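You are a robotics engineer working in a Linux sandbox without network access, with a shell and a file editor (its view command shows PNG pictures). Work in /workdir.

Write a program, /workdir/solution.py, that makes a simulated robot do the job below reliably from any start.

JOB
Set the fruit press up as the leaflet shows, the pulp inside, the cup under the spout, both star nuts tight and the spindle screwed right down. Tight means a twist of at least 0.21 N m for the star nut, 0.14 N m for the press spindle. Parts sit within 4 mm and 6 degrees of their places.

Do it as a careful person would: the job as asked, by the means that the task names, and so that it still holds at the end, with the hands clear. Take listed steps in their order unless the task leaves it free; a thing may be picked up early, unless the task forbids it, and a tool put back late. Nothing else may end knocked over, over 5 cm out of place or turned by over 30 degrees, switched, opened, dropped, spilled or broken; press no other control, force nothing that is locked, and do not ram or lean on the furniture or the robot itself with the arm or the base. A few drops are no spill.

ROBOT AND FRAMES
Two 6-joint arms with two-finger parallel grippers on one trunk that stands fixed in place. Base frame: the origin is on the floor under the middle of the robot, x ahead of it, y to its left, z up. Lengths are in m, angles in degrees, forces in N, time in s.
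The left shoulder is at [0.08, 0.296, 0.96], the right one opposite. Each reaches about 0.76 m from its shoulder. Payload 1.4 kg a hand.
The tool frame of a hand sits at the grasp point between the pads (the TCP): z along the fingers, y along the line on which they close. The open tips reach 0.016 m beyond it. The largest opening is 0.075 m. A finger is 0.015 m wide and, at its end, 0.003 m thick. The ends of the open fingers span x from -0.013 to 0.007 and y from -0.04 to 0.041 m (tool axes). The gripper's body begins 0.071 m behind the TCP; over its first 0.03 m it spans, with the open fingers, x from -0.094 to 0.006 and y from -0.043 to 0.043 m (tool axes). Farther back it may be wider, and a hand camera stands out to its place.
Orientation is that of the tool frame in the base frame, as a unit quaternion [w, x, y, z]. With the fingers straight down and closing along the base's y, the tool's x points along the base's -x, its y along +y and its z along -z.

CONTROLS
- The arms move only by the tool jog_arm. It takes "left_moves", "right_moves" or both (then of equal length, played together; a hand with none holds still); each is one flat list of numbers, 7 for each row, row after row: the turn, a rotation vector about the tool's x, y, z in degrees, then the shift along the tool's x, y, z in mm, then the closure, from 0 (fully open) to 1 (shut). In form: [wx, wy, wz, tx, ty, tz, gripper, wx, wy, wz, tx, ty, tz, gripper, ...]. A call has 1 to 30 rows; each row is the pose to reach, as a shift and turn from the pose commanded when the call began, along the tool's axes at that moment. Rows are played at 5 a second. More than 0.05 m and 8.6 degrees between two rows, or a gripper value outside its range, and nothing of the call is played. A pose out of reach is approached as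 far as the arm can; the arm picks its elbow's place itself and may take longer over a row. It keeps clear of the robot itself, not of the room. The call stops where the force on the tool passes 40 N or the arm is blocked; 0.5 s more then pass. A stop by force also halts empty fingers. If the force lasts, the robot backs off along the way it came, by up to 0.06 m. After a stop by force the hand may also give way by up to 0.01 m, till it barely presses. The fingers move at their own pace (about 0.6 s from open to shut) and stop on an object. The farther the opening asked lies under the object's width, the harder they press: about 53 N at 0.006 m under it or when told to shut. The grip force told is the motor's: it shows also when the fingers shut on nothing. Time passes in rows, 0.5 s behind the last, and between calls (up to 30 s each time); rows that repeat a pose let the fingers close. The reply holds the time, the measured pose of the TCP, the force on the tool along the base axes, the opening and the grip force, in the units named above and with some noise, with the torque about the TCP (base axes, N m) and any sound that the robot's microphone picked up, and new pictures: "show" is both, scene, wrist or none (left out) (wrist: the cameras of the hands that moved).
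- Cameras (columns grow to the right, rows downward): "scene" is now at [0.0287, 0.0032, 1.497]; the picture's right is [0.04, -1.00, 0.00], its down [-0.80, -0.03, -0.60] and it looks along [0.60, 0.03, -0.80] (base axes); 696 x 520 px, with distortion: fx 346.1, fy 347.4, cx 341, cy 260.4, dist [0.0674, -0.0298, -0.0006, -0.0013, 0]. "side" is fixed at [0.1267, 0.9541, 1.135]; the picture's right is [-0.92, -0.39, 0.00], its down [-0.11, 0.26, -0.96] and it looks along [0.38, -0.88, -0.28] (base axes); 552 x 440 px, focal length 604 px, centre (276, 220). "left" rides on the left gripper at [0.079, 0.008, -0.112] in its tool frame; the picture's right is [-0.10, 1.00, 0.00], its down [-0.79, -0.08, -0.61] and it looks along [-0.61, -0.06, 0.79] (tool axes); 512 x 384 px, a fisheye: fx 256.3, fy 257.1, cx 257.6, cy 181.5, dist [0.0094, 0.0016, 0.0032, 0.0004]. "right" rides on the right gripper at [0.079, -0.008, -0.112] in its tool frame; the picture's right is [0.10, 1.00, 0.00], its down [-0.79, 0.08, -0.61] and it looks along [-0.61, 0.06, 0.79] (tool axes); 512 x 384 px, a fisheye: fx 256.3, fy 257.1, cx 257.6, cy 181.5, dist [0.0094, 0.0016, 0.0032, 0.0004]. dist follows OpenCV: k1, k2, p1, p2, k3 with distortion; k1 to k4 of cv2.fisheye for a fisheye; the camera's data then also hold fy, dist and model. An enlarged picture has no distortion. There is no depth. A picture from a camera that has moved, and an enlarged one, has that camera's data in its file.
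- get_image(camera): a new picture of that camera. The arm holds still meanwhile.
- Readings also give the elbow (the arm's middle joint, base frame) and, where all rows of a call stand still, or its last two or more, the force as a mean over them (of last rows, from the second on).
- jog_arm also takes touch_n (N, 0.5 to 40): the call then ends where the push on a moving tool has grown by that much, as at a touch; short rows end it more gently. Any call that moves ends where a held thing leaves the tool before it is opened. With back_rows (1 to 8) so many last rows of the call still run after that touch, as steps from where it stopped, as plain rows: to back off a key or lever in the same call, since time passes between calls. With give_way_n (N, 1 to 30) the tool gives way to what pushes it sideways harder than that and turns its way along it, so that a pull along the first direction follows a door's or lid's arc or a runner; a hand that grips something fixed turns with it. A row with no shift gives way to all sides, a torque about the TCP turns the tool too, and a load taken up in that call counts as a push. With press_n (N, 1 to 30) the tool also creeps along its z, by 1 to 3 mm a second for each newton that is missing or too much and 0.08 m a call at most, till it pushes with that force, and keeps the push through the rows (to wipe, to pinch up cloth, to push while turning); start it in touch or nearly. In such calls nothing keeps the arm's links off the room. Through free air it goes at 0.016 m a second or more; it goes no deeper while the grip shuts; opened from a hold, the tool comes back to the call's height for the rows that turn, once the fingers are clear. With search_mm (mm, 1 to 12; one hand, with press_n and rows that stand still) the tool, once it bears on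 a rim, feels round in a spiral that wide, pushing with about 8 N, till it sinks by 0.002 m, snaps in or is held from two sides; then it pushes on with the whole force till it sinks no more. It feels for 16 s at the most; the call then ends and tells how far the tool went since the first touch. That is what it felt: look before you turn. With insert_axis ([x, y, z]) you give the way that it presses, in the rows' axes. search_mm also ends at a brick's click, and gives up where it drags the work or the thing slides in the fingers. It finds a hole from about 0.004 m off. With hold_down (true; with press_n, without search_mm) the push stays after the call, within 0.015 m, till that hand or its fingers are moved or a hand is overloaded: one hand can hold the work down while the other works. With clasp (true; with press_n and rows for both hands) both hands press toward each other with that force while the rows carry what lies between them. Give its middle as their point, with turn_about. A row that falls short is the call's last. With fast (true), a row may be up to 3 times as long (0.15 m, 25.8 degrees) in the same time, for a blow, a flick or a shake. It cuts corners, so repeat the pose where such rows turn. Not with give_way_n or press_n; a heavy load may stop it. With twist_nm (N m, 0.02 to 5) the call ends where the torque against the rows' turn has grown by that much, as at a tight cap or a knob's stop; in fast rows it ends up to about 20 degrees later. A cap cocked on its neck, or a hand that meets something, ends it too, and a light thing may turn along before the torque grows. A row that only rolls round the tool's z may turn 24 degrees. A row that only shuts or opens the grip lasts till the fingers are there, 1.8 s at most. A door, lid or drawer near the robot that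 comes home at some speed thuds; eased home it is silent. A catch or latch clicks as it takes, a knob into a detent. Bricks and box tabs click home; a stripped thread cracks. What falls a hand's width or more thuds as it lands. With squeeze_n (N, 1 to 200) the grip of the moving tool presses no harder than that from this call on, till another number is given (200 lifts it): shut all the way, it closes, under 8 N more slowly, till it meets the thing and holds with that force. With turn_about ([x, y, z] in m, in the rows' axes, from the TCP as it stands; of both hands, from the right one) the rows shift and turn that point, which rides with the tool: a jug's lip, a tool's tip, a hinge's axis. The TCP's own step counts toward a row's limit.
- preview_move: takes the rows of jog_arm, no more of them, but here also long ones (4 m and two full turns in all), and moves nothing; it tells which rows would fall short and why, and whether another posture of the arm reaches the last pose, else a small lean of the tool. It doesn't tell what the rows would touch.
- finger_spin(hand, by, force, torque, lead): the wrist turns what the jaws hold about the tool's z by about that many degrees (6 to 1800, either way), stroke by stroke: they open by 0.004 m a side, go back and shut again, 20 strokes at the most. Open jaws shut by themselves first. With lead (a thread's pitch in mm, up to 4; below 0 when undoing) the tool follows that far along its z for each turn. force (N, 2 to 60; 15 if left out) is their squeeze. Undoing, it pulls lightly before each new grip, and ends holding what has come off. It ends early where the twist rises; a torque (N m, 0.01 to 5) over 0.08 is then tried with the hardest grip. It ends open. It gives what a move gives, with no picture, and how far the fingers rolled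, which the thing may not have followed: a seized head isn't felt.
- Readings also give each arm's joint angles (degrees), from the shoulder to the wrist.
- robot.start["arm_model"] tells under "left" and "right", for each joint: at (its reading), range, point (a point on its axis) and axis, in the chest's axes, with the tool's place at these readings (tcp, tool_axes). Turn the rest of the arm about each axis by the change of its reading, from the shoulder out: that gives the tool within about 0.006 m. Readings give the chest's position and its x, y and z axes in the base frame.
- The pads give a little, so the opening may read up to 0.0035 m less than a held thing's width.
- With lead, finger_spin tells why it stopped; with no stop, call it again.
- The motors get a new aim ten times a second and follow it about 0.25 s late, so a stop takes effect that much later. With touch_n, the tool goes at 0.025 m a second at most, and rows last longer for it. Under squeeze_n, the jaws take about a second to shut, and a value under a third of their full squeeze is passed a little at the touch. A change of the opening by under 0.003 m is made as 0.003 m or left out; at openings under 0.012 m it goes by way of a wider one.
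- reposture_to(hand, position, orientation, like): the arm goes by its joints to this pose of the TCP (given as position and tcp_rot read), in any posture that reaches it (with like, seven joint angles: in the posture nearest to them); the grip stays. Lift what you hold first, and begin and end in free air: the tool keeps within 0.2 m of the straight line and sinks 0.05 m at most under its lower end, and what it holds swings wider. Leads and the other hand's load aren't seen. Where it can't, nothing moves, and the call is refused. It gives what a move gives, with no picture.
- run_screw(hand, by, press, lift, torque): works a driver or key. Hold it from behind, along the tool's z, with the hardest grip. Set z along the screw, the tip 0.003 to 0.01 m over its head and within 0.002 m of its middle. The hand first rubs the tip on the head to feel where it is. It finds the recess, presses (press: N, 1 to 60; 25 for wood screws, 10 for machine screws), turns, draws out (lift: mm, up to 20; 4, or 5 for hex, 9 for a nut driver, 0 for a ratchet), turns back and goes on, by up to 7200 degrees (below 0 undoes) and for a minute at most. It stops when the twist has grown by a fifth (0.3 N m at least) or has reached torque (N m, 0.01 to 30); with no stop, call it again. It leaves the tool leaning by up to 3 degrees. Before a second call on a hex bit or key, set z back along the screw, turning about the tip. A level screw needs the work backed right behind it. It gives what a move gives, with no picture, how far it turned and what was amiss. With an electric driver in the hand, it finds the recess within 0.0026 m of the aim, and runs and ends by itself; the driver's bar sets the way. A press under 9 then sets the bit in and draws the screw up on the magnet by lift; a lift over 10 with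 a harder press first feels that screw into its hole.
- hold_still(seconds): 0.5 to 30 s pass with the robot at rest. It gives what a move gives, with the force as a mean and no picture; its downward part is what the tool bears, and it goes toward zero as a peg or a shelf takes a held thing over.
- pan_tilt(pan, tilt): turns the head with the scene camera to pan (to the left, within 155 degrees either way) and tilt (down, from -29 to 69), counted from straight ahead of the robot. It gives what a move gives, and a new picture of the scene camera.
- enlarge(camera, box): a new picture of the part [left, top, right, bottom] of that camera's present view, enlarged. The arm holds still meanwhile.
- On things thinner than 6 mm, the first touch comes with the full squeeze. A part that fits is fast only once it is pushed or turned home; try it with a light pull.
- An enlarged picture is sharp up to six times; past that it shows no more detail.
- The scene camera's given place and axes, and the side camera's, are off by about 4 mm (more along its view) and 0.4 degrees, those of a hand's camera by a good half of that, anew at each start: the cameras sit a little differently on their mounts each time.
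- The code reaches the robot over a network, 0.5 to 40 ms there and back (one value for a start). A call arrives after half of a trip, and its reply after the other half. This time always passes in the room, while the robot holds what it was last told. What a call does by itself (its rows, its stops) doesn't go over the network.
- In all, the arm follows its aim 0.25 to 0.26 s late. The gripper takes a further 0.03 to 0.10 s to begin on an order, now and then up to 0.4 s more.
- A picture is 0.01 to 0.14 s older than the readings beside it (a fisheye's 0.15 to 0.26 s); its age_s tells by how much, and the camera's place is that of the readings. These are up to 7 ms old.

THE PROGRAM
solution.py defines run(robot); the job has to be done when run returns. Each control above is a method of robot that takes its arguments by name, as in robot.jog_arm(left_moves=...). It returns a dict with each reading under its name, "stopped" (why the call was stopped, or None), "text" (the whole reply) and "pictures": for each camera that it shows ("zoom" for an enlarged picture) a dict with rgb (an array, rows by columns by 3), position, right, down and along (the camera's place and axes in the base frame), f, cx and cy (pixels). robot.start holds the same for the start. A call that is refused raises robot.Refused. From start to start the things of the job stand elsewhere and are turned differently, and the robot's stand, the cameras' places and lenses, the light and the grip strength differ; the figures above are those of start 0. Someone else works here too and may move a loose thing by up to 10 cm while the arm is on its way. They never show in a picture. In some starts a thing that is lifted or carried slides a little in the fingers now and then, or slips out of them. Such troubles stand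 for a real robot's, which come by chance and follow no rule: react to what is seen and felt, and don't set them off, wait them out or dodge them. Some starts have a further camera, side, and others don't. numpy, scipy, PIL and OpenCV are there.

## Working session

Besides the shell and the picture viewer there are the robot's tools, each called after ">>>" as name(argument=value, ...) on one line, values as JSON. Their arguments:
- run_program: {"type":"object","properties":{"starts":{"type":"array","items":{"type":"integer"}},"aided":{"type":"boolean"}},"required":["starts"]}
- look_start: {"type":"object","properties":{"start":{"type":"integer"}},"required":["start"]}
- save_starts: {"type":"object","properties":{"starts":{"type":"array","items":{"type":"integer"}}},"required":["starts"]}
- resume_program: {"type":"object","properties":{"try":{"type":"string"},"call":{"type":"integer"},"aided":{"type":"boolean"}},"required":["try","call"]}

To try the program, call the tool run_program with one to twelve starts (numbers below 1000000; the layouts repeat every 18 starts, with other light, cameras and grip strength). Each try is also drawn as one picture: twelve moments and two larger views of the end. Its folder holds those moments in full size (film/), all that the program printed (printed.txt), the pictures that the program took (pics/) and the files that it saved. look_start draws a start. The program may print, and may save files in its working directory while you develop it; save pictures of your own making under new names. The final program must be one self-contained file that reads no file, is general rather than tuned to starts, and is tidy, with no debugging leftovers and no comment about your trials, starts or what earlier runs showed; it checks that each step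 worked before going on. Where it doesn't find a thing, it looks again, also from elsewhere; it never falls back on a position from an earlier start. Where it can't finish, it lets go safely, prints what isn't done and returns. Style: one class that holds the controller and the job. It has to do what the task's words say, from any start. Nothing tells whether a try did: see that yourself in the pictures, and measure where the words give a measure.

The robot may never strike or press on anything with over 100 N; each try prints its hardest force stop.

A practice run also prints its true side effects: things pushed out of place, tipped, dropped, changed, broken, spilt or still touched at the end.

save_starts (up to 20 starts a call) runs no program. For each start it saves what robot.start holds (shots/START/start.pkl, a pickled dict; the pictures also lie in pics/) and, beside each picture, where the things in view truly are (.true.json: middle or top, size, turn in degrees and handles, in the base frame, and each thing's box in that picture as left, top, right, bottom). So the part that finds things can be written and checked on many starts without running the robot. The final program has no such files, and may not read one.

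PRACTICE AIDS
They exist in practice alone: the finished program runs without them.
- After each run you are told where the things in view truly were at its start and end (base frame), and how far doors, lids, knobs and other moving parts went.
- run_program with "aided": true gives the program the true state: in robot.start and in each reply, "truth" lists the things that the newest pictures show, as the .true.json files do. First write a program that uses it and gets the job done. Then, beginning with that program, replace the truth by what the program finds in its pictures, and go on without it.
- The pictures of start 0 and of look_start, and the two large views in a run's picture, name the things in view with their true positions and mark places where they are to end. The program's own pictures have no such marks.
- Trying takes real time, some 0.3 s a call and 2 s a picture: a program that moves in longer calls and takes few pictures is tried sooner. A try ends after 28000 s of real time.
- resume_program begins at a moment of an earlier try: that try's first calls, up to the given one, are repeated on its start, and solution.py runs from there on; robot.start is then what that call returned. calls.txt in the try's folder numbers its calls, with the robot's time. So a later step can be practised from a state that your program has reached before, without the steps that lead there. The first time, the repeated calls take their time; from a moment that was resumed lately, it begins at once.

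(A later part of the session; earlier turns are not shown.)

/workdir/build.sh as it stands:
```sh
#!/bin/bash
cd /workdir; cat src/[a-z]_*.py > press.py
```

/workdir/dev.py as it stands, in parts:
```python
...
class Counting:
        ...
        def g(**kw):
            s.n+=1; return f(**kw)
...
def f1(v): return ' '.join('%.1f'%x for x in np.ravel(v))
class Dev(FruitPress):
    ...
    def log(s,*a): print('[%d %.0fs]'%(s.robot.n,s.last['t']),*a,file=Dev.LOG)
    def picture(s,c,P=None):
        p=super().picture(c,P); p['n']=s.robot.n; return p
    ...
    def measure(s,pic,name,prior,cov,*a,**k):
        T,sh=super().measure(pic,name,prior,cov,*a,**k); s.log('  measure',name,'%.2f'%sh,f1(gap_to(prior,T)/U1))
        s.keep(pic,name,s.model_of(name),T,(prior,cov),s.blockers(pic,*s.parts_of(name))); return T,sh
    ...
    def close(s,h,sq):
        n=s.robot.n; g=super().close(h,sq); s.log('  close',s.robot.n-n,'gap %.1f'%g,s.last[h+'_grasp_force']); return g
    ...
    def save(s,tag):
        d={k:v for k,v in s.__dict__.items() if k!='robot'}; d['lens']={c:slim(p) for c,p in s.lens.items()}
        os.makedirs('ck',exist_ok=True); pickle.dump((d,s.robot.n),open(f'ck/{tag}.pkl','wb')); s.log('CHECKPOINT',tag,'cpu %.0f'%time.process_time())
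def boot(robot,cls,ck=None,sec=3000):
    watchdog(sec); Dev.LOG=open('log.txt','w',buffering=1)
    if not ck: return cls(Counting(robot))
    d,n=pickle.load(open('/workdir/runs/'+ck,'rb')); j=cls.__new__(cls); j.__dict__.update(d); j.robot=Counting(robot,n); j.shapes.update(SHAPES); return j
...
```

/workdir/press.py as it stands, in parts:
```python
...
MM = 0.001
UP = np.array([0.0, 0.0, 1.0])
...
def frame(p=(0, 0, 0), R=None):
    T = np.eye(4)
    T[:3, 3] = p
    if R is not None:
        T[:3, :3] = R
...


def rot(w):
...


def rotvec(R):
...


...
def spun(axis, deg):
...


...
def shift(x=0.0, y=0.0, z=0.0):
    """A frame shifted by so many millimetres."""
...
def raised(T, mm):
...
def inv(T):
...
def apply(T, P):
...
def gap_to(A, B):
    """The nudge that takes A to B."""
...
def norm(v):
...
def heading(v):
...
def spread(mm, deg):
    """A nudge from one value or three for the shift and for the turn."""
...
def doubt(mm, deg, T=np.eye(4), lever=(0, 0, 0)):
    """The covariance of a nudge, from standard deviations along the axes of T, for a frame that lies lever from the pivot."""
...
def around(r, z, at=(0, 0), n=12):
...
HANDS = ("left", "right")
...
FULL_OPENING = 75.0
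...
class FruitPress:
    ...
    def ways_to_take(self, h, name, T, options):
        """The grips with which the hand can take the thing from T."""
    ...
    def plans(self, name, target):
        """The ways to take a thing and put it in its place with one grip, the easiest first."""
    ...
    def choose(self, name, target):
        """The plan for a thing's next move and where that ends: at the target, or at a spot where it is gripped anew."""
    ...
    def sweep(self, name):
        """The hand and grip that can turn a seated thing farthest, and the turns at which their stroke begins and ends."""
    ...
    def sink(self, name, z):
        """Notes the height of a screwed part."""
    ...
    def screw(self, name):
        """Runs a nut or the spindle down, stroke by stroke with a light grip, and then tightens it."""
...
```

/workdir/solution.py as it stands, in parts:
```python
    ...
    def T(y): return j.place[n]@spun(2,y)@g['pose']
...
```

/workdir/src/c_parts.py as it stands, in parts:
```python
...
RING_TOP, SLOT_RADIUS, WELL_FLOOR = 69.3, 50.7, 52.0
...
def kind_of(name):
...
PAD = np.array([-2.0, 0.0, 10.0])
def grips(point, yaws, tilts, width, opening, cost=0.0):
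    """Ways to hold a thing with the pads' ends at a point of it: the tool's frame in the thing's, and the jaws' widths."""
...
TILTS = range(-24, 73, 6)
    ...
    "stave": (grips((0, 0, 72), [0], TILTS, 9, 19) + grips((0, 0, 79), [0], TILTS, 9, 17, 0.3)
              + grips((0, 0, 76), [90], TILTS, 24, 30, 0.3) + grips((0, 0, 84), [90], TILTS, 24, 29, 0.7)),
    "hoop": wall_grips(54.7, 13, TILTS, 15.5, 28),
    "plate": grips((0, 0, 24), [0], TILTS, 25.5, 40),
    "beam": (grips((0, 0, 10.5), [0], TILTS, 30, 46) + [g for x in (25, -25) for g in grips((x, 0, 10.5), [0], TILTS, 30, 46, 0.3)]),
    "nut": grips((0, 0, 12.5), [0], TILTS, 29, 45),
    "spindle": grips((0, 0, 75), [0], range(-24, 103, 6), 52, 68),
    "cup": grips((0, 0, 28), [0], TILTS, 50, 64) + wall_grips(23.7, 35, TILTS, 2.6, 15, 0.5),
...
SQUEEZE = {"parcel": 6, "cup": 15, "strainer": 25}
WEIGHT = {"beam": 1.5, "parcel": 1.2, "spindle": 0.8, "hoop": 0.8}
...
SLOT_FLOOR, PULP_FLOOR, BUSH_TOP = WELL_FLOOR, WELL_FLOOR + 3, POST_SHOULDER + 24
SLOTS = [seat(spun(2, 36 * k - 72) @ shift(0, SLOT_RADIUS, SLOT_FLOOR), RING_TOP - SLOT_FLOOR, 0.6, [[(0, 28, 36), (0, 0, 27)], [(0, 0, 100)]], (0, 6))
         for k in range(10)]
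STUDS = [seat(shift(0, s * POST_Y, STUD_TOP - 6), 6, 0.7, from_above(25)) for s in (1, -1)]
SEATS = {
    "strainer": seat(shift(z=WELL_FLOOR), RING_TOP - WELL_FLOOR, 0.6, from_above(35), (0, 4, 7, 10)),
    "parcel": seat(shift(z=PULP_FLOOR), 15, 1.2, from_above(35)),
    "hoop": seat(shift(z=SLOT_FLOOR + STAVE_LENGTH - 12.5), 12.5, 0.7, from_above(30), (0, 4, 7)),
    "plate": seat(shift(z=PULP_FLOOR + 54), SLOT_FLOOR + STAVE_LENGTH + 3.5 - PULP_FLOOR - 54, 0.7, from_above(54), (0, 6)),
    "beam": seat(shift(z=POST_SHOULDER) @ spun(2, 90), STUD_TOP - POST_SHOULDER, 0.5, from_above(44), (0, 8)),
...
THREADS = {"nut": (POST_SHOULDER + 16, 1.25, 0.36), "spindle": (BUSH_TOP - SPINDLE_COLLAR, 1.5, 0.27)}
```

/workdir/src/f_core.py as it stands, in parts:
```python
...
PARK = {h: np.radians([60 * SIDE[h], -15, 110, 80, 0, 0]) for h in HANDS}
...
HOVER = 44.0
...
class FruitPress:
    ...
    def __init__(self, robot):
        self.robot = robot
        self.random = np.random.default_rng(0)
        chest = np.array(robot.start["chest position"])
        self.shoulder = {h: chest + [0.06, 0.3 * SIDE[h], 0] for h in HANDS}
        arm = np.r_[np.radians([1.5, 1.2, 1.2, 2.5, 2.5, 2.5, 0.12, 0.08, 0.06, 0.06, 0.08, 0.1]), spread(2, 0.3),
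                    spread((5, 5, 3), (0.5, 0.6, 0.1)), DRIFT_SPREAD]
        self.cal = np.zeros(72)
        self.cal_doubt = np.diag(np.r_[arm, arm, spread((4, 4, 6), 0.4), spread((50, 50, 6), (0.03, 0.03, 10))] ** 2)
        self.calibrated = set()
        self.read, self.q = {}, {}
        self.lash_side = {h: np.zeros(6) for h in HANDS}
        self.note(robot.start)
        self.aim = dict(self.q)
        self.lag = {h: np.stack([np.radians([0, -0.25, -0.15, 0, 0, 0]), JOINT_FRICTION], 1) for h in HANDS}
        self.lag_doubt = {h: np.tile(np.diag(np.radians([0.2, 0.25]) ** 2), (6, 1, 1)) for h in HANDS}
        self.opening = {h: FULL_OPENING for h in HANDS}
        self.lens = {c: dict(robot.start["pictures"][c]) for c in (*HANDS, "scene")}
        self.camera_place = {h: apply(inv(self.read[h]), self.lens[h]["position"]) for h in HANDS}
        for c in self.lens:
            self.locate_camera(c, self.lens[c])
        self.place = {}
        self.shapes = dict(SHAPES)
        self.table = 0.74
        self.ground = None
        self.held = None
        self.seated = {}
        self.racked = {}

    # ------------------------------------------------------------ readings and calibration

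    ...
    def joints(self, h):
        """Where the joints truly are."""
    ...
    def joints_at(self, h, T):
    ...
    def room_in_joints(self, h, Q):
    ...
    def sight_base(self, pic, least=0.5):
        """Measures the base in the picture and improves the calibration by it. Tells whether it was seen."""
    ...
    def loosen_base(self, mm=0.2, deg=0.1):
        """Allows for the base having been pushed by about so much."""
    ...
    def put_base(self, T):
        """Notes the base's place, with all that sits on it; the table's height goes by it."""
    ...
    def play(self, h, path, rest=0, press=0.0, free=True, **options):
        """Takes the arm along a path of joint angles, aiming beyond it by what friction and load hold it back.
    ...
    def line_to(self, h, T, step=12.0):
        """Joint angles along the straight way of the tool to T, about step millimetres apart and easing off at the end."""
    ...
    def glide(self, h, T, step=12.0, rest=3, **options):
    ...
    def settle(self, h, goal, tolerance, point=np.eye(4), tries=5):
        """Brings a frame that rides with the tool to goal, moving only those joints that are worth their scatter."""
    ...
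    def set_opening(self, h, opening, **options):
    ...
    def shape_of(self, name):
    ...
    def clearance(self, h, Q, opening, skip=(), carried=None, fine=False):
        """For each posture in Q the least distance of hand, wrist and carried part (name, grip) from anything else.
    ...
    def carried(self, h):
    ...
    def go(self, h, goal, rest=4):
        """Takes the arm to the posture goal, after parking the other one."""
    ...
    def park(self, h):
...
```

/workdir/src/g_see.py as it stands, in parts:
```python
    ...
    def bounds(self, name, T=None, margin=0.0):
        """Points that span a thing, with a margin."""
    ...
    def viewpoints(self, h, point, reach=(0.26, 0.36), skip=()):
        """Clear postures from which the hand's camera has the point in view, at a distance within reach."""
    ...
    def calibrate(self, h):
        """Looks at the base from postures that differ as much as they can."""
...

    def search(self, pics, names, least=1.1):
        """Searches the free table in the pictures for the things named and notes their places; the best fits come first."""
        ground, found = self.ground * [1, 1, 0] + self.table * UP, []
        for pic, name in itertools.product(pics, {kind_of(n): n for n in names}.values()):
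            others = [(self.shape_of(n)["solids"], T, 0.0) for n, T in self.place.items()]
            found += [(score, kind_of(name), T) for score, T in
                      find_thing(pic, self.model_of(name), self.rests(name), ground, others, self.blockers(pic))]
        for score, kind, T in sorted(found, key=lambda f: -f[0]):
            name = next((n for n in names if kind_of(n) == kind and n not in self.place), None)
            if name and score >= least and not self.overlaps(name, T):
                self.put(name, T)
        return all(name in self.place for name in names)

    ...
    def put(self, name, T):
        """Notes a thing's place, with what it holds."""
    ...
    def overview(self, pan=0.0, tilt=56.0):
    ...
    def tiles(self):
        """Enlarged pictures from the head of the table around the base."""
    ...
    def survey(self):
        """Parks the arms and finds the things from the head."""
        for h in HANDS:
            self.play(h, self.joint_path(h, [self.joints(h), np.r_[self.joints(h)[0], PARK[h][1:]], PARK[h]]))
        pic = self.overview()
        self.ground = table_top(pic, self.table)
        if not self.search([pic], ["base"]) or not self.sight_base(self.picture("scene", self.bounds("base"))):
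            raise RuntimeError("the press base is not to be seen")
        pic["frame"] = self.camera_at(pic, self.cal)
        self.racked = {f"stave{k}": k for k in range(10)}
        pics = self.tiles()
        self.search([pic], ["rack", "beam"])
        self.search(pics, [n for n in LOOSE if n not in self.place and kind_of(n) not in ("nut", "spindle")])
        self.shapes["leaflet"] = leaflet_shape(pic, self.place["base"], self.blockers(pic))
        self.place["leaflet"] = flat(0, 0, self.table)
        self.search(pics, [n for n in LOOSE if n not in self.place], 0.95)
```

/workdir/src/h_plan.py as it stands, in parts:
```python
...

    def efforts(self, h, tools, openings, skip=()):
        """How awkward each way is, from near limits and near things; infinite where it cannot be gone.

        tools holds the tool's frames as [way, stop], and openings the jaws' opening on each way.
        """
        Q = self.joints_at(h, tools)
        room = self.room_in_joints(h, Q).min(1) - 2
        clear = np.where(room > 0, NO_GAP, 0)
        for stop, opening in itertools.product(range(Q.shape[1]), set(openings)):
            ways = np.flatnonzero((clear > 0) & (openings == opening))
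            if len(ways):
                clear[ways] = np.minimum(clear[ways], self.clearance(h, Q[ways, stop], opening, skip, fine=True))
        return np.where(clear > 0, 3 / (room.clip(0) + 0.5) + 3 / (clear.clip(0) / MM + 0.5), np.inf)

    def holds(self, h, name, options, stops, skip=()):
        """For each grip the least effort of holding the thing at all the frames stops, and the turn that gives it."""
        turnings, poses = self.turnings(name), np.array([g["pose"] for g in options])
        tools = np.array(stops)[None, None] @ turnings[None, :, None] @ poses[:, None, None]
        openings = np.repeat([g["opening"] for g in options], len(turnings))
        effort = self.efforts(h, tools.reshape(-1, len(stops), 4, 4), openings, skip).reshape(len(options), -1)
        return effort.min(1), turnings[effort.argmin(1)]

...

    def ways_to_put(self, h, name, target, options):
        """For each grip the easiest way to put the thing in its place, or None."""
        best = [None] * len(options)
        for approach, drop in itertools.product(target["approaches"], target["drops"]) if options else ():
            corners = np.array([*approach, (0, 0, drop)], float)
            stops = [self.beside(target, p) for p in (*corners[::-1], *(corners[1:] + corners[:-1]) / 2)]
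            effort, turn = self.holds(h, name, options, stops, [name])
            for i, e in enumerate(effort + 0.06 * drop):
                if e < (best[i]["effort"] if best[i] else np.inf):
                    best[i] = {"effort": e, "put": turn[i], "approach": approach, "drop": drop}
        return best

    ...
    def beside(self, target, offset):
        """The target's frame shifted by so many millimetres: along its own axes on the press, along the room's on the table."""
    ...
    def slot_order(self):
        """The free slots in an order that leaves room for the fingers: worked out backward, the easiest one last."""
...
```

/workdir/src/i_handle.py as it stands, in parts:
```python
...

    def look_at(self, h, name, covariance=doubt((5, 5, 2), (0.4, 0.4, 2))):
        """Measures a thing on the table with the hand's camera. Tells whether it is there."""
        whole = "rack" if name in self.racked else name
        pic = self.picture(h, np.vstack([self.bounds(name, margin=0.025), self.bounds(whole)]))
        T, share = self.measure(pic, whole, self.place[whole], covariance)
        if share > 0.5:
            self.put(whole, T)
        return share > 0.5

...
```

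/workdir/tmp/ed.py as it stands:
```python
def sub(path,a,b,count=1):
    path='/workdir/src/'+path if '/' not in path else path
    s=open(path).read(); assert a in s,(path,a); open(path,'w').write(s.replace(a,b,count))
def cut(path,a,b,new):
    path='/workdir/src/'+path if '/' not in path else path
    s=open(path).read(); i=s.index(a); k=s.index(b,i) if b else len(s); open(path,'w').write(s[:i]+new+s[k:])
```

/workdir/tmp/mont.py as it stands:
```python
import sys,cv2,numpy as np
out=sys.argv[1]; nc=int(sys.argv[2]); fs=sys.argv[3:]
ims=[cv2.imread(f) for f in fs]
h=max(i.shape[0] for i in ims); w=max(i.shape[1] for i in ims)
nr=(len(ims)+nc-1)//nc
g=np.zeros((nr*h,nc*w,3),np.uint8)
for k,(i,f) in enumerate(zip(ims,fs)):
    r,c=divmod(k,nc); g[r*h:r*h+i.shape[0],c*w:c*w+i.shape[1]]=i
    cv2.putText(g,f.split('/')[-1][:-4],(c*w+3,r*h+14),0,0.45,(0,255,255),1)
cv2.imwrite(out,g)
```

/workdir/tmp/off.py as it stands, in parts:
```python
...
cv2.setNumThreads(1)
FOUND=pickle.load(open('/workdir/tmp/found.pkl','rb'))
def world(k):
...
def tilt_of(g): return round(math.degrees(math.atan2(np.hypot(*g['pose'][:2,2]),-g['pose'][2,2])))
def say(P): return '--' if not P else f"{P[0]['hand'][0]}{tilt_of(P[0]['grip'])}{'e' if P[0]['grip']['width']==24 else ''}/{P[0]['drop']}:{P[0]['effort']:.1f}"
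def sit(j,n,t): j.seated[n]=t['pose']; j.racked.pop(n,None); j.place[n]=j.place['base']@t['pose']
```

```bash
cd /workdir && PYTHONDONTWRITEBYTECODE=1 python3 - <<'E'
import sys; sys.path.insert(0,'/workdir/tmp')
from ed import *
sub('c_parts.py','grips((0, 0, 84), [90], TILTS, 24, 29, 0.7)),','grips((0, 0, 86), [90], TILTS, 24, 30, 0.7)),')
sub('c_parts.py','[[(0, 28, 36), (0, 0, 27)], [(0, 0, 100)]], (0, 6))','[[(0, 28, 36), (0, 0, 27)], [(0, 0, 100)]], (0, 6, 11))')
E
./build.sh; cat > tmp/t2.py <<'E'
from off import *
import t as tt
def two(k):
    j=world(k); out=f'{k}'
    for n in ('strainer','parcel'): sit(j,n,SEATS[n])
    for i in range(10): sit(j,f'stave{i}',SLOTS[i])
    for n,t in [(n,SEATS[n]) for n in ('hoop','plate','beam')]+[('nut0',STUDS[0]),('nut1',STUDS[1]),('spindle',SEATS['spindle']),('cup',SEATS['cup'])]:
        try:
            if n in j.place:
                plan,tg=j.choose(n,t); out+=f' {n}:'+say([plan])
                if tg is not t: j.place[n]=tg['pose']; out+='>'+say(j.plans(n,t))
        except RuntimeError: out+=f' {n}:XXX'
        sit(j,n,t)
        if kind_of(n) in THREADS:
            try: h,g,y=j.sweep(n); out+=f'({h[0]}{tilt_of(g)} {y[0]-y[2]:.0f})'
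            except RuntimeError: out+='(XXX)'
            j.sink(n,0)
    return out
if __name__=='__main__':
    p=Pool(2)
    for o in p.imap(tt.one,[0,2,7,10,15,16]): print(o,flush=True)
    for o in p.imap(two,range(18)): print(o,flush=True)
E
cd tmp && timeout 570 python3 t2.py
```

```text
0 base 0.54 0.05 0 18s  0:l54e/0:2.0 8:l48e/0:2.0 9:l54e/11:3.0 1:l24/6:2.5 2:l60/0:1.1 7:l60/0:1.1 4:l18/0:1.0 3:l24/0:1.1 6:l30/0:1.0 5:l24/0:1.1 34s
2 base 0.51 -0.05 180 20s  4:r48e/0:2.0 5:r54e/11:3.3 6:l30/11:2.8 3:r24/0:1.6 7:r60/0:1.1 2:r60/0:1.1 1:l36/0:1.0 0:l36/0:0.9 8:r42/0:1.4 9:l30/0:1.9 39s
7 base 0.51 -0.10 -179 18s  6:r48e/0:1.9 5:r54e/11:3.2 4:r36/0:1.5 2:r60/0:1.1 3:r24/6:2.7 7:l60/0:1.1 1:l48/0:1.0 0:l42/0:1.0 8:r42/0:1.5 9:l42/11:2.8 39s
10 base 0.48 -0.05 172 20s  5:r36e/0:2.0 6:l30/11:2.6 4:r42/0:1.4 3:r18/0:1.2 7:r60/0:1.1 2:r60/0:1.1 1:l36/0:0.9 8:l18/0:0.9 9:r36/0:1.2 0:l24/0:1.1 39s
15 base 0.63 0.00 174 8s  6:r72e/0:2.5 5:r66e/11:5.4 3:l72e/0:3.1 4:l66e/11:5.1 0:l54/0:1.6 7:r72/0:1.6 8:r66/6:2.4 9:l42e/11:2.9 2:r72/11:6.3 1:l48/11:2.4 23s
16 base 0.54 -0.09 -179 15s  4:r54e/0:2.0 6:r48e/0:2.0 5:r54e/11:3.3 3:r30/11:3.1 7:l60/0:1.2 2:r60/0:1.2 1:l54/0:1.0 0:l48/0:1.0 8:r48/0:1.6 9:r48/11:2.4 33s
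0 hoop:r42/0:1.0 plate:r42/0:1.2 beam:l48/0:3.0 nut0:l36/0:0.8(l42 142) nut1:r42/0:0.8(r60 135) spindle:l96/0:1.9(l54 128) cup:XXX
1 hoop:r30/0:0.8 plate:r24/0:0.9 beam:r24/0:1.2 nut0:r30/0:0.7(r6 180) nut1:r42/0:0.9(r42 105) spindle:l42/0:0.8(r42 142) cup:r36/0:1.6
2 hoop:r30/0:0.8 plate:r30/0:1.0 beam:r36/0:1.7 nut0:r30/0:0.8(r36 150) nut1:l42/0:0.8(l48 135) spindle:l96/0:1.7(r42 135) cup:r24/0:0.6
3 hoop:r6/0:0.7 plate:r18/0:0.9 beam:r18/0:1.1 nut0:r24/0:0.7(r12 180) nut1:l30/0:0.7(l36 142) spindle:l96/0:2.0(r36 150) cup:r24/0:0.7
4 hoop:r36/0:0.8 plate:l18/0:0.9 beam:l18/0:1.0 nut0:l24/0:0.7(l12 165) nut1:l18/0:0.6(l0 180) spindle:l84/0:1.6(l6 180) cup:r12/0:1.2
5 hoop:r6/0:0.7 plate:r12/0:0.8 beam:r12/0:1.0 nut0:r18/0:0.6(r0 180) nut1:r30/0:0.7(r30 150) spindle:l24/0:0.7>r54/0:0.8(r18 158) cup:r24/0:0.7
6 hoop:r6/0:0.7 plate:r18/0:0.8 beam:r24/0:1.1 nut0:r18/0:0.7(r6 180) nut1:l30/0:0.7(l18 150) spindle:l24/0:0.8>r42/0:0.7(r30 150) cup:r54/0:1.1
7 hoop:r30/0:0.8 plate:r24/0:0.9 beam:r24/0:1.2 nut0:r30/0:0.7(r24 150) nut1:r42/0:0.8(r42 120) spindle:XXX(r36 135) cup:r48/0:0.8
8 hoop:r30/0:0.8 plate:r30/0:1.0 beam:l48/0:1.3 nut0:r30/0:0.7(r24 150) nut1:l30/0:0.7(l18 158) spindle:l42/0:0.9(l36 135) cup:r48/0:0.7
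9 hoop:r36/0:0.9 plate:l36/0:1.1 beam:l48/0:1.3 nut0:r36/0:0.8(r42 142) nut1:l24/0:0.7(l12 165) spindle:l90/0:1.4(l36 142) cup:r42/0:0.7
10 hoop:r0/0:0.7 plate:r24/0:0.9 beam:r30/0:1.4 nut0:r24/0:0.7(r12 165) nut1:l36/0:0.8(l42 135) spindle:l54/0:1.0(r30 135) cup:r24/0:0.6
11 hoop:r6/0:0.7 plate:r12/0:0.8 beam:r12/0:0.9 nut0:r18/0:0.6(r0 180) nut1:r24/0:0.7(r18 150) spindle:XXX(r12 165) cup:r54/0:1.0
12 hoop:r30/0:0.8 plate:r30/0:1.0 beam:l48/0:1.2 nut0:r30/0:0.8(r30 150) nut1:l18/0:0.7(l12 180) spindle:l60/0:1.0(l36 142) cup:r24/0:0.7
13 hoop:r6/0:0.6 plate:r6/0:0.7 beam:r12/0:0.9 nut0:r12/0:0.6(r0 180) nut1:r24/0:0.7(r12 180) spindle:l60/0:2.9(r6 180) cup:r18/0:0.8
14 hoop:r24/0:0.8 plate:r24/0:0.9 beam:r24/0:1.1 nut0:r24/0:0.7(r18 150) nut1:r36/0:0.8(r42 128) spindle:XXX(r42 142) cup:r42/0:0.6
15 hoop:r48/0:1.3 plate:r48/0:1.6 beam:XXX nut0:r48/0:1.0(r54 98) nut1:l48/0:1.0(l60 90) spindle:XXX(l60 75) cup:r48/0:0.9
16 hoop:r36/0:0.9 plate:r30/0:1.0 beam:r48/0:3.6 nut0:r36/0:0.8(r30 135) nut1:r48/0:0.9(l60 120) spindle:l84/0:3.6(r54 135) cup:r42/0:0.6
17 hoop:r6/0:0.7 plate:r18/0:0.9 beam:r24/0:1.2 nut0:r18/0:0.7(r6 180) nut1:l36/0:0.8(l48 150) spindle:l66/0:1.7(r30 142) cup:r48/0:0.8
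```

```bash
cd /workdir/tmp && cat > t3.py <<'E'
from off import *
for k in range(18):
    j=world(k); T=j.place['spindle']; p=T[:3,3]+0.07*T[:3,2]
    w={h:sorted([(round(x['effort'],1),tilt_of(x['grip'])) for x in j.ways_to_take(h,'spindle',T,GRIPS['spindle'])])[:3] for h in HANDS}
    print(k,'knob %.2f %.2f tip heading %.0f'%(p[0],p[1],heading(-T[:3,2])),[ '%s r %.2f dir %.0f'%(h[0],norm((p-j.shoulder[h])[:2]),heading(p-j.shoulder[h])) for h in HANDS],w,'| beam %.2f %.2f %.0f'%(*j.place['beam'][:2,3],heading(j.place['beam'][:3,0])), 'cup %.2f %.2f'%tuple(j.place['cup'][:2,3]))
E
timeout 200 python3 t3.py; python3 mont.py m.png 3 ../survey/15/*scene*.png ../survey/7/*scene*.png 2>/dev/null; ls ../survey/15 ../shots/15/pics
```

```text
0 knob 0.63 0.45 tip heading -108 ['l r 0.59 dir 15', 'r r 0.94 dir 53'] {'left': [(np.float64(1.5), 96), (np.float64(1.5), 102), (np.float64(2.1), 90)], 'right': []} | beam 0.40 -0.15 88 cup 0.70 -0.36
1 knob 0.50 0.40 tip heading -55 ['l r 0.45 dir 12', 'r r 0.83 dir 57'] {'left': [(np.float64(0.3), 18), (np.float64(0.3), 24), (np.float64(0.4), 30)], 'right': []} | beam 0.25 -0.16 89 cup 0.42 -0.46
2 knob 0.49 0.12 tip heading 136 ['l r 0.47 dir -23', 'r r 0.60 dir 44'] {'left': [(np.float64(1.3), 96), (np.float64(1.5), 102), (np.float64(6.9), 90)], 'right': []} | beam 0.35 -0.29 91 cup 0.46 -0.38
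3 knob 0.60 0.06 tip heading 81 ['l r 0.59 dir -24', 'r r 0.65 dir 34'] {'left': [(np.float64(1.6), 102), (np.float64(1.7), 96), (np.float64(2.3), 90)], 'right': [(np.float64(0.6), 18), (np.float64(0.6), 24)]} | beam 0.28 -0.34 100 cup 0.52 -0.47
4 knob 0.57 0.26 tip heading -96 ['l r 0.52 dir -4', 'r r 0.76 dir 47'] {'left': [(np.float64(1.4), 84), (np.float64(1.4), 90), (np.float64(1.5), 78)], 'right': []} | beam 0.23 -0.16 89 cup 0.49 -0.31
5 knob 0.57 0.24 tip heading -43 ['l r 0.52 dir -6', 'r r 0.75 dir 47'] {'left': [(np.float64(0.3), 24), (np.float64(0.4), 18), (np.float64(1.7), 12)], 'right': []} | beam 0.27 -0.32 92 cup 0.53 -0.43
6 knob 0.59 0.24 tip heading 32 ['l r 0.54 dir -6', 'r r 0.76 dir 45'] {'left': [], 'right': []} | beam 0.29 -0.35 84 cup 0.70 -0.28
7 knob 0.70 0.19 tip heading 138 ['l r 0.65 dir -10', 'r r 0.81 dir 37'] {'left': [], 'right': []} | beam 0.35 -0.34 88 cup 0.66 -0.46
8 knob 0.54 0.35 tip heading -83 ['l r 0.49 dir 6', 'r r 0.81 dir 54'] {'left': [(np.float64(0.6), 36), (np.float64(0.6), 42), (np.float64(0.6), 48)], 'right': []} | beam 0.31 -0.26 93 cup 0.62 -0.36
9 knob 0.56 0.28 tip heading 170 ['l r 0.50 dir -2', 'r r 0.77 dir 49'] {'left': [(np.float64(1.2), 84), (np.float64(1.3), 90), (np.float64(1.3), 96)], 'right': []} | beam 0.31 -0.23 88 cup 0.54 -0.29
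10 knob 0.41 0.28 tip heading -121 ['l r 0.35 dir -3', 'r r 0.68 dir 59'] {'left': [(np.float64(0.7), 42), (np.float64(0.7), 48), (np.float64(0.7), 54)], 'right': []} | beam 0.25 -0.30 93 cup 0.50 -0.40
11 knob 0.55 0.20 tip heading -157 ['l r 0.50 dir -12', 'r r 0.70 dir 46'] {'left': [], 'right': []} | beam 0.29 -0.43 104 cup 0.58 -0.55
12 knob 0.58 0.38 tip heading -83 ['l r 0.53 dir 9', 'r r 0.86 dir 53'] {'left': [(np.float64(0.8), 54), (np.float64(0.8), 60), (np.float64(0.9), 48)], 'right': []} | beam 0.23 -0.21 88 cup 0.54 -0.31
13 knob 0.52 0.05 tip heading 25 ['l r 0.52 dir -29', 'r r 0.57 dir 37'] {'left': [(np.float64(0.7), 24), (np.float64(1.6), 54), (np.float64(2.5), 18)], 'right': [(np.float64(0.4), 18), (np.float64(0.5), 24), (np.float64(2.4), 12)]} | beam 0.24 -0.46 79 cup 0.43 -0.58
14 knob 0.70 0.07 tip heading 99 ['l r 0.68 dir -20', 'r r 0.74 dir 30'] {'left': [], 'right': []} | beam 0.33 -0.34 91 cup 0.41 -0.42
15 knob 0.67 0.24 tip heading 144 ['l r 0.62 dir -5', 'r r 0.82 dir 42'] {'left': [], 'right': []} | beam 0.39 -0.31 79 cup 0.70 -0.35
16 knob 0.66 0.17 tip heading -88 ['l r 0.61 dir -12', 'r r 0.76 dir 38'] {'left': [(np.float64(3.3), 84), (np.float64(3.4), 78), (np.float64(3.6), 72)], 'right': []} | beam 0.31 -0.43 85 cup 0.40 -0.39
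17 knob 0.59 0.15 tip heading -74 ['l r 0.55 dir -16', 'r r 0.69 dir 40'] {'left': [(np.float64(0.6), 18), (np.float64(0.7), 24), (np.float64(1.5), 66)], 'right': []} | beam 0.30 -0.35 84 cup 0.64 -0.39
../shots/15/pics:
000_left.json
000_left.png
000_left.true.json
000_right.json
000_right.png
000_right.true.json
000_scene.json
000_scene.png
000_scene.true.json
000_side.json
000_side.png
000_side.true.json

../survey/15:
000_left.json
000_left.png
000_right.json
000_right.png
000_scene.json
000_scene.png
000_side.json
000_side.png
004_scene.json
004_scene.png
005_zoom.json
005_zoom.png
006_zoom.json
006_zoom.png
007_zoom.json
007_zoom.png
008_zoom.json
008_zoom.png
```

```bash
cd /workdir && PYTHONDONTWRITEBYTECODE=1 python3 - <<'E'
import sys; sys.path.insert(0,'/workdir/tmp')
from ed import *
sub('c_parts.py','''"spindle": grips((0, 0, 75), [0], range(-24, 103, 6), 52, 68),''','''"spindle": (grips((0, 0, 75), [0], range(-24, 127, 6), 52, 68)
                + [dict(g, pose=g["pose"] @ spun(2, a), cost=1.2) for g in grips((-17, 0, 76.5), [0], [90], 13, 28) for a in (90, -90)]),''')
sub('c_parts.py','''    "beam": (grips((0, 0, 10.5), [0], TILTS, 30, 46) + [g for x in (25, -25) for g in grips((x, 0, 10.5), [0], TILTS, 30, 46, 0.3)]),''','''    "beam": (grips((0, 0, 10.5), [0], TILTS, 30, 46) + [g for x in (25, -25) for g in grips((x, 0, 10.5), [0], TILTS, 30, 46, 0.3)]
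             + grips((0, 0, 26), [60, 90, 120], TILTS, 24, 38, 1.5)),''')
cut('i_handle.py','    def look_at(',None,'''    def look_at(self, h, name):
        """Measures a thing with the hand's camera. Tells whether it is where it was thought to be."""
        whole = "rack" if name in self.racked else name
        pic = self.picture(h, np.vstack([self.bounds(name, margin=0.025), self.bounds(whole)]))
        if name in self.seated:
            self.sight_base(pic)
        T, share = self.measure(pic, whole, self.place[whole], doubt((5, 5, 2), (0.4, 0.4, 2)) / (1 + 8 * (name in self.seated)))
        if share > 0.5:
            self.put(whole, T)
        return share > 0.5

    def forget(self, name):
        for register in (self.place, self.racked, self.seated):
            register.pop(name, None)

    def take(self, name, plan):
        h, grip = plan["hand"], plan["grip"]

        def goal():
            return self.place[name] @ plan["take"] @ grip["pose"]

        self.opening[h] = grip["opening"]
        self.go(h, self.joints_at(h, raised(goal(), HOVER)))
        if not self.look_at(h, name):
            self.doubtful.add(name)
            raise RuntimeError(f"the {name} is not where it was")
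        self.glide(h, raised(goal(), HOVER - 12), rest=0)
        self.glide(h, goal(), 9)
        self.settle(h, goal() @ shift(*PAD), spread((1.5, 1.5, 1.2), 2), shift(*PAD))
        off = inv(self.tool(h) @ shift(*PAD)) @ goal() @ shift(*PAD)
        gap = self.close(h, SQUEEZE.get(kind_of(name), 40))
        if not max(-5, -0.7 * grip["width"]) < gap - grip["width"] < 3:
            self.set_opening(h, grip["opening"])
            self.doubtful.add(name)
            raise RuntimeError(f"the fingers missed the {name}")
        off = frame(off[:3, 3] * [1, 0, 1], rot(rotvec(off) * [0, 1, 0]))
        self.held = {"name": name, "hand": h, "weight": WEIGHT.get(kind_of(name), 0.3), "gap": gap, "opening": grip["opening"],
                     "grip": shift(*PAD) @ off @ inv(grip["pose"] @ shift(*PAD))}
        self.forget(name)
        self.glide(h, raised(self.tool(h), HOVER), 10, rest=0, free=False)

    def held_frame(self):
        return self.tool(self.held["hand"]) @ self.held["grip"]

    def look_in_hand(self, target, loose=1.0):
        """Measures the held thing, and the press if that is where it goes, in one picture."""
        h, name = self.held["hand"], self.held["name"]
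        P = self.bounds(name, self.held_frame(), 0.005)
        pic = self.picture(h, P if target.get("loose") else np.vstack([P, apply(self.place["base"], around(0.062, RING_TOP * MM))]))
        if not target.get("loose") and not self.sight_base(pic) and not self.sight_base(self.picture(h, self.bounds("base"))):
            raise RuntimeError("the press is not where it was")
        tool, prior = self.tool(h), self.held_frame()
        for scale in (loose, 3.0):
            covariance = doubt(scale * np.array([1.5, 1.0, 1.5]), scale * np.array([0.8, 2.5, 0.8]), tool, prior[:3, 3] - apply(tool, PAD * MM))
            T, share = self.measure(pic, name, prior, covariance)
            if share > 0.5:
                self.held["grip"] = inv(tool) @ T
                return

    def lower(self, target):
        """Brings the held thing into its place, and gives its frame there."""
        h, name = self.held["hand"], self.held["name"]
        plan = self.ways_to_put(h, name, target, [{"pose": inv(self.held["grip"]), "opening": self.held["opening"]}], 1.5)[0]
        if not plan:
            raise RuntimeError(f"the {name} cannot be put down as it is held")

        def part_at(offset):
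            return self.beside(target, offset) @ plan["put"]

        def tool_at(offset):
            return part_at(offset) @ inv(self.held["grip"])

        def sink_to(z):
            self.glide(h, tool_at((0, 0, z)), 4, free=False, press=0.5)
            return (self.held_frame()[2, 3] - part_at((0, 0, z))[2, 3]) / MM < 3

        over = (0, 0, target["entry"] + 3)
        tolerance = spread((target["play"], target["play"], 1.2), (1.2, 1.2, 1.5 if self.shape_of(name)["period"] else 20))
        self.go(h, self.joints_at(h, tool_at(plan["approach"][0])))
        self.look_in_hand(target)
        for offset in plan["approach"][1:]:
            self.glide(h, tool_at(offset), 7, rest=0)
        for attempt in range(5):
            self.glide(h, tool_at(over), 7)
            self.look_in_hand(target, 0.4)
            self.settle(h, part_at(over), tolerance, self.held["grip"])
            inside = max(plan["drop"], target["entry"] - 6)
            entered = sink_to(inside)
            if not entered and attempt:
                circle = [tool_at((*p[:2], inside - 2)) for p in around(1.0 + 0.6 * attempt, 0, n=10)]
                self.play(h, self.joints_at(h, circle), free=False, press=1.0)
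                entered = sink_to(inside)
            if entered and (inside == plan["drop"] or sink_to(plan["drop"])):
                return part_at((0, 0, 0))
            self.loosen_base()
        raise RuntimeError(f"the {name} does not go in")

    def release(self, T):
        """Lets the held thing go, which then is expected at T, and draws the hand back."""
        h, name, opening = self.held["hand"], self.held["name"], self.held["opening"]
        self.place[name], self.held = T, None
        self.set_opening(h, opening)
        self.withdraw(h)

    def withdraw(self, h, height=30):
        """Takes the hand straight up, or back along its fingers where that leaves more room."""
        T = self.tool(h)
        ways = [raised(T, height), raised(T, height / 2) @ shift(z=-height / 2), T @ shift(z=-height), raised(T, height / 3), T]
        for goal in ways:
            path = self.line_to(h, goal, 9)
            clear = self.clearance(h, [self.joints(h), *path], self.opening[h], carried=self.carried(h))
            if self.room_in_joints(h, path).min() > 0 and clear[1:].min() > min(clear[0], 0) - 1.5 * MM:
                return self.play(h, path, 3)

    def sits(self, h, name):
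        """Looks whether a thing just let go is in its place."""
        expected = self.place[name]
        pic = self.picture(h, np.vstack([self.bounds(name, margin=0.01), apply(self.place["base"], around(0.062, RING_TOP * MM))]))
        self.loosen_base()
        self.sight_base(pic)
        T, share = self.measure(pic, name, expected, doubt((1.5, 1.5, 2.5), (1.5, 1.5, 1)))
        off = gap_to(expected, T)
        return share > 0.45 and norm(off[:3]) < 3.5 * MM and norm(off[3:]) < math.radians(5)
''')
sub('h_plan.py','def efforts(self, h, tools, openings, skip=()):','def efforts(self, h, tools, openings, skip=(), grace=0.0):')
sub('h_plan.py','''and openings the jaws' opening on each way.''','''and openings the jaws' opening on each way; grace eases the margins.''')
sub('h_plan.py','.min(1) - 2\n','.min(1) - 2 + grace\n')
sub('h_plan.py','opening, skip, fine=True))','opening, skip, fine=True) + 2 * grace * MM)')
sub('h_plan.py','def holds(self, h, name, options, stops, skip=()):','def holds(self, h, name, options, stops, skip=(), grace=0.0):')
sub('h_plan.py','openings, skip).reshape','openings, skip, grace).reshape')
sub('h_plan.py','def ways_to_put(self, h, name, target, options):','def ways_to_put(self, h, name, target, options, grace=0.0):')
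sub('h_plan.py','stops, [name])\n','stops, [name], grace)\n')
sub('f_core.py','        self.racked = {}\n','        self.racked = {}\n        self.doubtful = set()\n')
E
cat > src/k_job.py <<'E'

    # ------------------------------------------------------------ the job

    def inspect(self, name, point, within=0.07):
        """Searches for a thing near a point of the table with a hand's camera."""
        for h in sorted(HANDS, key=lambda h: norm(point - self.shoulder[h])):
            Q = self.viewpoints(h, point + 0.02 * UP, (0.2, 0.3), [name])
            if len(Q):
                self.go(h, Q[np.argmax(np.minimum(self.room_in_joints(h, Q), 15) + self.random.random(len(Q)))], 5)
                pic = self.picture(h, point + np.vstack([around(within + 0.03, 0), around(within + 0.03, 0.04)]))
                return self.search([pic], [name], 1.0, np.linalg.norm((self.ground - point)[:, :2], axis=1) < within)
        return False

    def find(self, name):
        """Looks for a thing on the table: from the head, then with the hands where it was and where the head cannot see."""
        last = self.place.get(name)
        self.forget(name)
        for h in HANDS:
            self.park(h)
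        self.overview()
        spots = [self.bounds(name).mean(0)] if self.search(self.tiles(), [name], 0.95) else []
        spots += [self.bounds(name, last).mean(0)] if last is not None else []
        spots += [np.array([x, y, 0]) for x, ys in ((0.22, (0, 0.15, -0.15, 0.3, -0.3)), (0.62, (0, 0.2, -0.2))) for y in ys]
        for k, spot in enumerate(spots):
            self.forget(name)
            if self.inspect(name, np.r_[spot[:2], self.table], 0.11 if k else 0.06):
                self.doubtful.discard(name)
                return
        raise RuntimeError(f"the {name} is not to be found")

    def recover(self):
        """Draws the hands back after a mishap and makes sure of the press."""
        for h in HANDS:
            if np.abs(self.joints(h) - PARK[h]).max() > math.radians(10):
                if not self.carried(h) and self.opening[h] == 0:
                    self.set_opening(h, min(self.gap(h) + 14, FULL_OPENING))
                self.withdraw(h, 40)
                self.park(h)
        self.overview()
        self.loosen_base(1.0, 0.5)
        if not self.sight_base(self.picture("scene", self.bounds("base"))):
            raise RuntimeError("the press base is not to be seen")

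    def move(self, name, target):
        """Takes a thing one move nearer to the target. Tells whether it is there."""
        if name not in self.place or name in self.doubtful:
            self.find(name)
        plan, stop = self.choose(name, target)
        self.take(name, plan)
        T = self.lower(stop)
        self.release(T)
        if not stop.get("loose"):
            self.seated[name] = stop["pose"]
            self.put_base(self.place["base"])
            self.sits(plan["hand"], name)
        return stop is target

    def fit(self, name, target):
        for _ in range(4):
            try:
                if self.move(name, target):
                    return
            except RuntimeError as trouble:
                print(trouble)
                self.recover()
                if self.held or kind_of(name) == "stave":
                    raise
        raise RuntimeError(f"the {name} is not in its place")

    def fit_stave(self, slot):
        options = [(plans[0]["effort"], name) for name in self.racked for plans in [self.plans(name, slot)] if plans]
        self.fit(min(options)[1] if options else next(iter(self.racked)), slot)

    def fit_screw(self, name, target):
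        self.fit(name, target)
        self.screw(name)

    def prepare(self):
        self.survey()
        for h in HANDS:
            self.calibrate(h)
        self.doubtful.add("spindle")

    def steps(self):
        yield "survey", self.prepare
        for name in ("strainer", "parcel"):
            yield name, lambda: self.fit(name, SEATS[name])
        for slot in self.slot_order():
            yield "stave", lambda: self.fit_stave(slot)
        for name in ("hoop", "plate", "beam"):
            yield name, lambda: self.fit(name, SEATS[name])
        for name, stud in zip(("nut0", "nut1"), STUDS):
            yield name, lambda: self.fit_screw(name, stud)
        yield "spindle", lambda: self.fit_screw("spindle", SEATS["spindle"])
        yield "cup", lambda: self.fit("cup", SEATS["cup"])
E
PYTHONDONTWRITEBYTECODE=1 python3 - <<'E'
import sys; sys.path.insert(0,'/workdir/tmp')
from ed import *
sub('g_see.py','''    def search(self, pics, names, least=1.1):''','''    def search(self, pics, names, least=1.1, where=slice(None)):''')
sub('g_see.py','ground, found = self.ground * [1, 1, 0]','ground, found = self.ground[where] * [1, 1, 0]')
E
./build.sh
cat >> dev.py <<'E'
def _wrap(fn,fmt):
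    def w(s,*a,**k):
        r=getattr(FruitPress,fn)(s,*a,**k); s.log(fmt(s,r,*a,**k)); return r
    setattr(Dev,fn,w)
def slotno(t): return next((f'slot{i}' for i,x in enumerate(SLOTS) if x is t),'spot' if t.get('loose') else 'seat')
_wrap('choose',lambda s,r,name,t:f"CHOOSE {name} -> {slotno(r[1])} {say(r[0])} at {f1(s.place[name][:2,3]*1e3)}")
_wrap('sits',lambda s,r,h,name:f"SITS {name} {r}")
_wrap('inspect',lambda s,r,name,p,*a:f"inspect {name} {f1(p[:2]*1e3)} {r} "+(f1(s.place[name][:3,3]*1e3) if r else ''))
def go_on(j,skip=0,last=99,only=None):
    import itertools
    done=getattr(j,'done',0); k=0
    try:
        for name,step in j.steps():
            if name=='stave': k=3+sum(kind_of(n)=='stave' for n in j.seated)
            else: k={'survey':0,'strainer':1,'parcel':2,'hoop':13,'plate':14,'beam':15,'nut0':16,'nut1':17,'spindle':18,'cup':19}[name]
            if k<done and name!='stave' or only and name not in only: continue
            if k>last: break
            step(); j.done=k+1; j.save('%02d'%k)
        for h in HANDS: j.park(h)
        j.overview(); j.picture('scene',j.bounds('base',margin=.03)); j.log('END')
    except Exception as e:
        j.log('FAILED',traceback.format_exc()[-700:])
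        try: j.picture('scene',j.bounds('base',margin=.1))
        except Exception: pass
E
cat > solution.py <<'E'
import sys; sys.path.insert(0,'/workdir')
from dev import *
def run(robot): go_on(boot(robot,Dev,None,5000))
E
cd tmp; cat > t3.py <<'E'
from off import *
import t2
if __name__=='__main__':
    for o in Pool(2).imap(t2.two,[7,11,14,15]): print(o,flush=True)
E
timeout 400 python3 t3.py
```

```text
7 hoop:r30/0:0.8 plate:r24/0:0.9 beam:r24/0:1.2 nut0:r30/0:0.7(r24 150) nut1:r42/0:0.8(r42 120) spindle:l126/0:3.1>r36/0:0.7(r36 135) cup:r48/0:0.8
11 hoop:r6/0:0.7 plate:r12/0:0.8 beam:r12/0:0.9 nut0:r18/0:0.6(r0 180) nut1:r24/0:0.7(r18 150) spindle:l90/0:4.2(r12 165) cup:r54/0:1.0
14 hoop:r24/0:0.8 plate:r24/0:0.9 beam:r24/0:1.1 nut0:r24/0:0.7(r18 150) nut1:r36/0:0.8(r42 128) spindle:l90/0:4.3(r42 142) cup:r42/0:0.6
15 hoop:r48/0:1.3 plate:r48/0:1.6 beam:r54e/0:3.2 nut0:r48/0:1.0(r54 98) nut1:l48/0:1.0(l60 90) spindle:l90/0:4.5(l60 75) cup:r48/0:0.9
```

>>> run_program(starts=[3,5,8])

```text
start 3: the program ran to its end; ended at 1044 s after 436 calls; force stops 0; side effects: none; picture: runs/019_start3/film.png
truly, at the start (base frame, m): press base middle [0.434, -0.06, 0.838], turned -89.0 degrees; oak stave middle [0.378, 0.284, 0.791], turned -94.0 degrees; oak stave middle [0.376, 0.248, 0.791], turned -94.0 degrees; oak stave middle [0.374, 0.212, 0.791], turned -94.0 degrees; oak stave middle [0.371, 0.176, 0.791], turned -94.0 degrees; oak stave middle [0.369, 0.141, 0.791], turned -94.0 degrees; oak stave middle [0.43, 0.281, 0.791], turned -94.0 degrees; oak stave middle [0.428, 0.245, 0.791], turned -94.0 degrees; oak stave middle [0.425, 0.209, 0.791], turned -94.0 degrees; oak stave middle [0.423, 0.173, 0.791], turned -94.0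 degrees; oak stave middle [0.421, 0.137, 0.791], turned -94.0 degrees; strainer dish middle [0.387, -0.375, 0.749], turned -80.0 degrees; apple pulp parcel middle [0.509, 0.153, 0.767], turned -86.0 degrees; top hoop middle [0.557, -0.263, 0.748], turned -93.0 degrees; pressing plate middle [0.389, -0.265, 0.757], turned -91.0 degrees; cross beam middle [0.287, -0.329, 0.752], turned -80.0 degrees
truly, at the end (base frame, m): press base middle [0.441, -0.059, 0.838], turned -85.0 degrees; oak stave middle [0.475, -0.107, 0.837], turned -175.0 degrees; oak stave middle [0.467, -0.006, 0.837], turned -175.0 degrees; oak stave middle [0.497, -0.013, 0.837], turned -31.0 degrees; oak stave middle [0.504, -0.095, 0.837], turned -140.0 degrees; oak stave middle [0.517, -0.037, 0.837], turned -67.0 degrees; oak stave middle [0.438, -0.019, 0.837], turned 41.0 degrees; oak stave middle [0.422, -0.045, 0.837], turned -103.0 degrees; oak stave middle [0.424, -0.076, 0.837], turned -68.0 degrees; oak stave middle [0.444, -0.1, 0.837], turned -31.0 degrees; oak stave middle [0.52, -0.068, 0.837], turned -103.0 degrees; strainer dish middle [0.471, -0.057, 0.801], turned -19.0 degrees; apple pulp parcel middle [0.47, -0.057, 0.823], turned -172.0 degrees; top hoop middle [0.472, -0.057, 0.878], turned -57.0 degrees; pressing plate middle [0.469, -0.058, 0.867], turned -57.0 degrees; cross beam middle [0.471, -0.057, 0.92], turned -86.0 degrees

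start 5: the program ran to its end; ended at 512 s after 225 calls; force stops 0; side effects: press stave10 is still touched; picture: runs/019_start5/film.png
truly, at the start (base frame, m): press base middle [0.419, -0.101, 0.838], turned -90.0 degrees; oak stave middle [0.331, 0.21, 0.791], turned -89.0 degrees; oak stave middle [0.332, 0.174, 0.791], turned -89.0 degrees; oak stave middle [0.333, 0.138, 0.791], turned -89.0 degrees; oak stave middle [0.333, 0.102, 0.791], turned -89.0 degrees; oak stave middle [0.334, 0.066, 0.791], turned -89.0 degrees; oak stave middle [0.383, 0.211, 0.791], turned -89.0 degrees; oak stave middle [0.384, 0.175, 0.791], turned -89.0 degrees; oak stave middle [0.385, 0.139, 0.791], turned -89.0 degrees; oak stave middle [0.385, 0.103, 0.791], turned -89.0 degrees; oak stave middle [0.386, 0.067, 0.791], turned -89.0 degrees; strainer dish middle [0.416, -0.397, 0.749], turned 171.0 degrees; apple pulp parcel middle [0.536, 0.064, 0.767], turned 50.0 degrees; top hoop middle [0.554, -0.293, 0.748], turned -93.0 degrees; pressing plate middle [0.415, -0.277, 0.757], turned -100.0 degrees; cross beam middle [0.273, -0.313, 0.752], turned -88.0 degrees
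truly, at the end (base frame, m): press base middle [0.419, -0.101, 0.838], turned -90.0 degrees; oak stave middle [0.497, -0.086, 0.837], turned -72.0 degrees; oak stave middle [0.479, -0.061, 0.837], turned -36.0 degrees; oak stave middle [0.448, -0.152, 0.837], turned 0.0 degrees; oak stave middle [0.449, -0.051, 0.837], turned 0.0 degrees; oak stave middle [0.497, -0.117, 0.837], turned -109.0 degrees; oak stave middle [0.387, 0.21, 0.791], turned -89.0 degrees; oak stave middle [0.387, 0.174, 0.791], turned -89.0 degrees; oak stave middle [0.388, 0.138, 0.791], turned -89.0 degrees; oak stave middle [0.389, 0.102, 0.791], turned -89.0 degrees; oak stave middle [0.147, -0.451, 0.978], turned 120.0 degrees; strainer dish middle [0.449, -0.102, 0.801], turned -134.0 degrees; apple pulp parcel middle [0.448, -0.101, 0.823], turned 94.0 degrees; top hoop middle [0.554, -0.293, 0.748], turned -93.0 degrees; pressing plate middle [0.415, -0.277, 0.757], turned -100.0 degrees; cross beam middle [0.273, -0.313, 0.752], turned -88.0 degrees
the stave0 does not go in

start 8: the program ran to its end; ended at 587 s after 264 calls; force stops 0; side effects: press stave2 is still touched; picture: runs/019_start8/film.png
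truly, at the start (base frame, m): press base middle [0.437, 0.013, 0.838], turned -89.0 degrees; oak stave middle [0.332, 0.353, 0.791], turned -95.0 degrees; oak stave middle [0.329, 0.317, 0.791], turned -95.0 degrees; oak stave middle [0.326, 0.281, 0.791], turned -95.0 degrees; oak stave middle [0.323, 0.245, 0.791], turned -95.0 degrees; oak stave middle [0.32, 0.21, 0.791], turned -95.0 degrees; oak stave middle [0.384, 0.349, 0.791], turned -95.0 degrees; oak stave middle [0.381, 0.313, 0.791], turned -95.0 degrees; oak stave middle [0.378, 0.277, 0.791], turned -95.0 degrees; oak stave middle [0.375, 0.241, 0.791], turned -95.0 degrees; oak stave middle [0.372, 0.205, 0.791], turned -95.0 degrees; strainer dish middle [0.43, -0.37, 0.749], turned 176.0 degrees; apple pulp parcel middle [0.616, 0.097, 0.767], turned -79.0 degrees; top hoop middle [0.554, -0.206, 0.748], turned -86.0 degrees; pressing plate middle [0.409, -0.186, 0.757], turned -98.0 degrees; cross beam middle [0.314, -0.262, 0.752], turned -86.0 degrees
truly, at the end (base frame, m): press base middle [0.437, 0.013, 0.838], turned -89.0 degrees; oak stave middle [0.514, 0.031, 0.837], turned 109.0 degrees; oak stave middle [0.154, 0.449, 0.972], turned -121.0 degrees; oak stave middle [0.329, 0.283, 0.791], turned -96.0 degrees; oak stave middle [0.468, -0.037, 0.837], turned -179.0 degrees; oak stave middle [0.515, -0.001, 0.837], turned -107.0 degrees; oak stave middle [0.498, -0.026, 0.837], turned -143.0 degrees; oak stave middle [0.384, 0.313, 0.791], turned -96.0 degrees; oak stave middle [0.381, 0.278, 0.791], turned -96.0 degrees; oak stave middle [0.377, 0.242, 0.791], turned -96.0 degrees; oak stave middle [0.465, 0.064, 0.837], turned -179.0 degrees; strainer dish middle [0.466,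 0.014, 0.801], turned -125.0 degrees; apple pulp parcel middle [0.465, 0.015, 0.823], turned -48.0 degrees; top hoop middle [0.554, -0.206, 0.748], turned -86.0 degrees; pressing plate middle [0.409, -0.186, 0.757], turned -98.0 degrees; cross beam middle [0.314, -0.262, 0.752], turned -86.0 degrees
the parcel is not where it was
the stave1 does not go in
```

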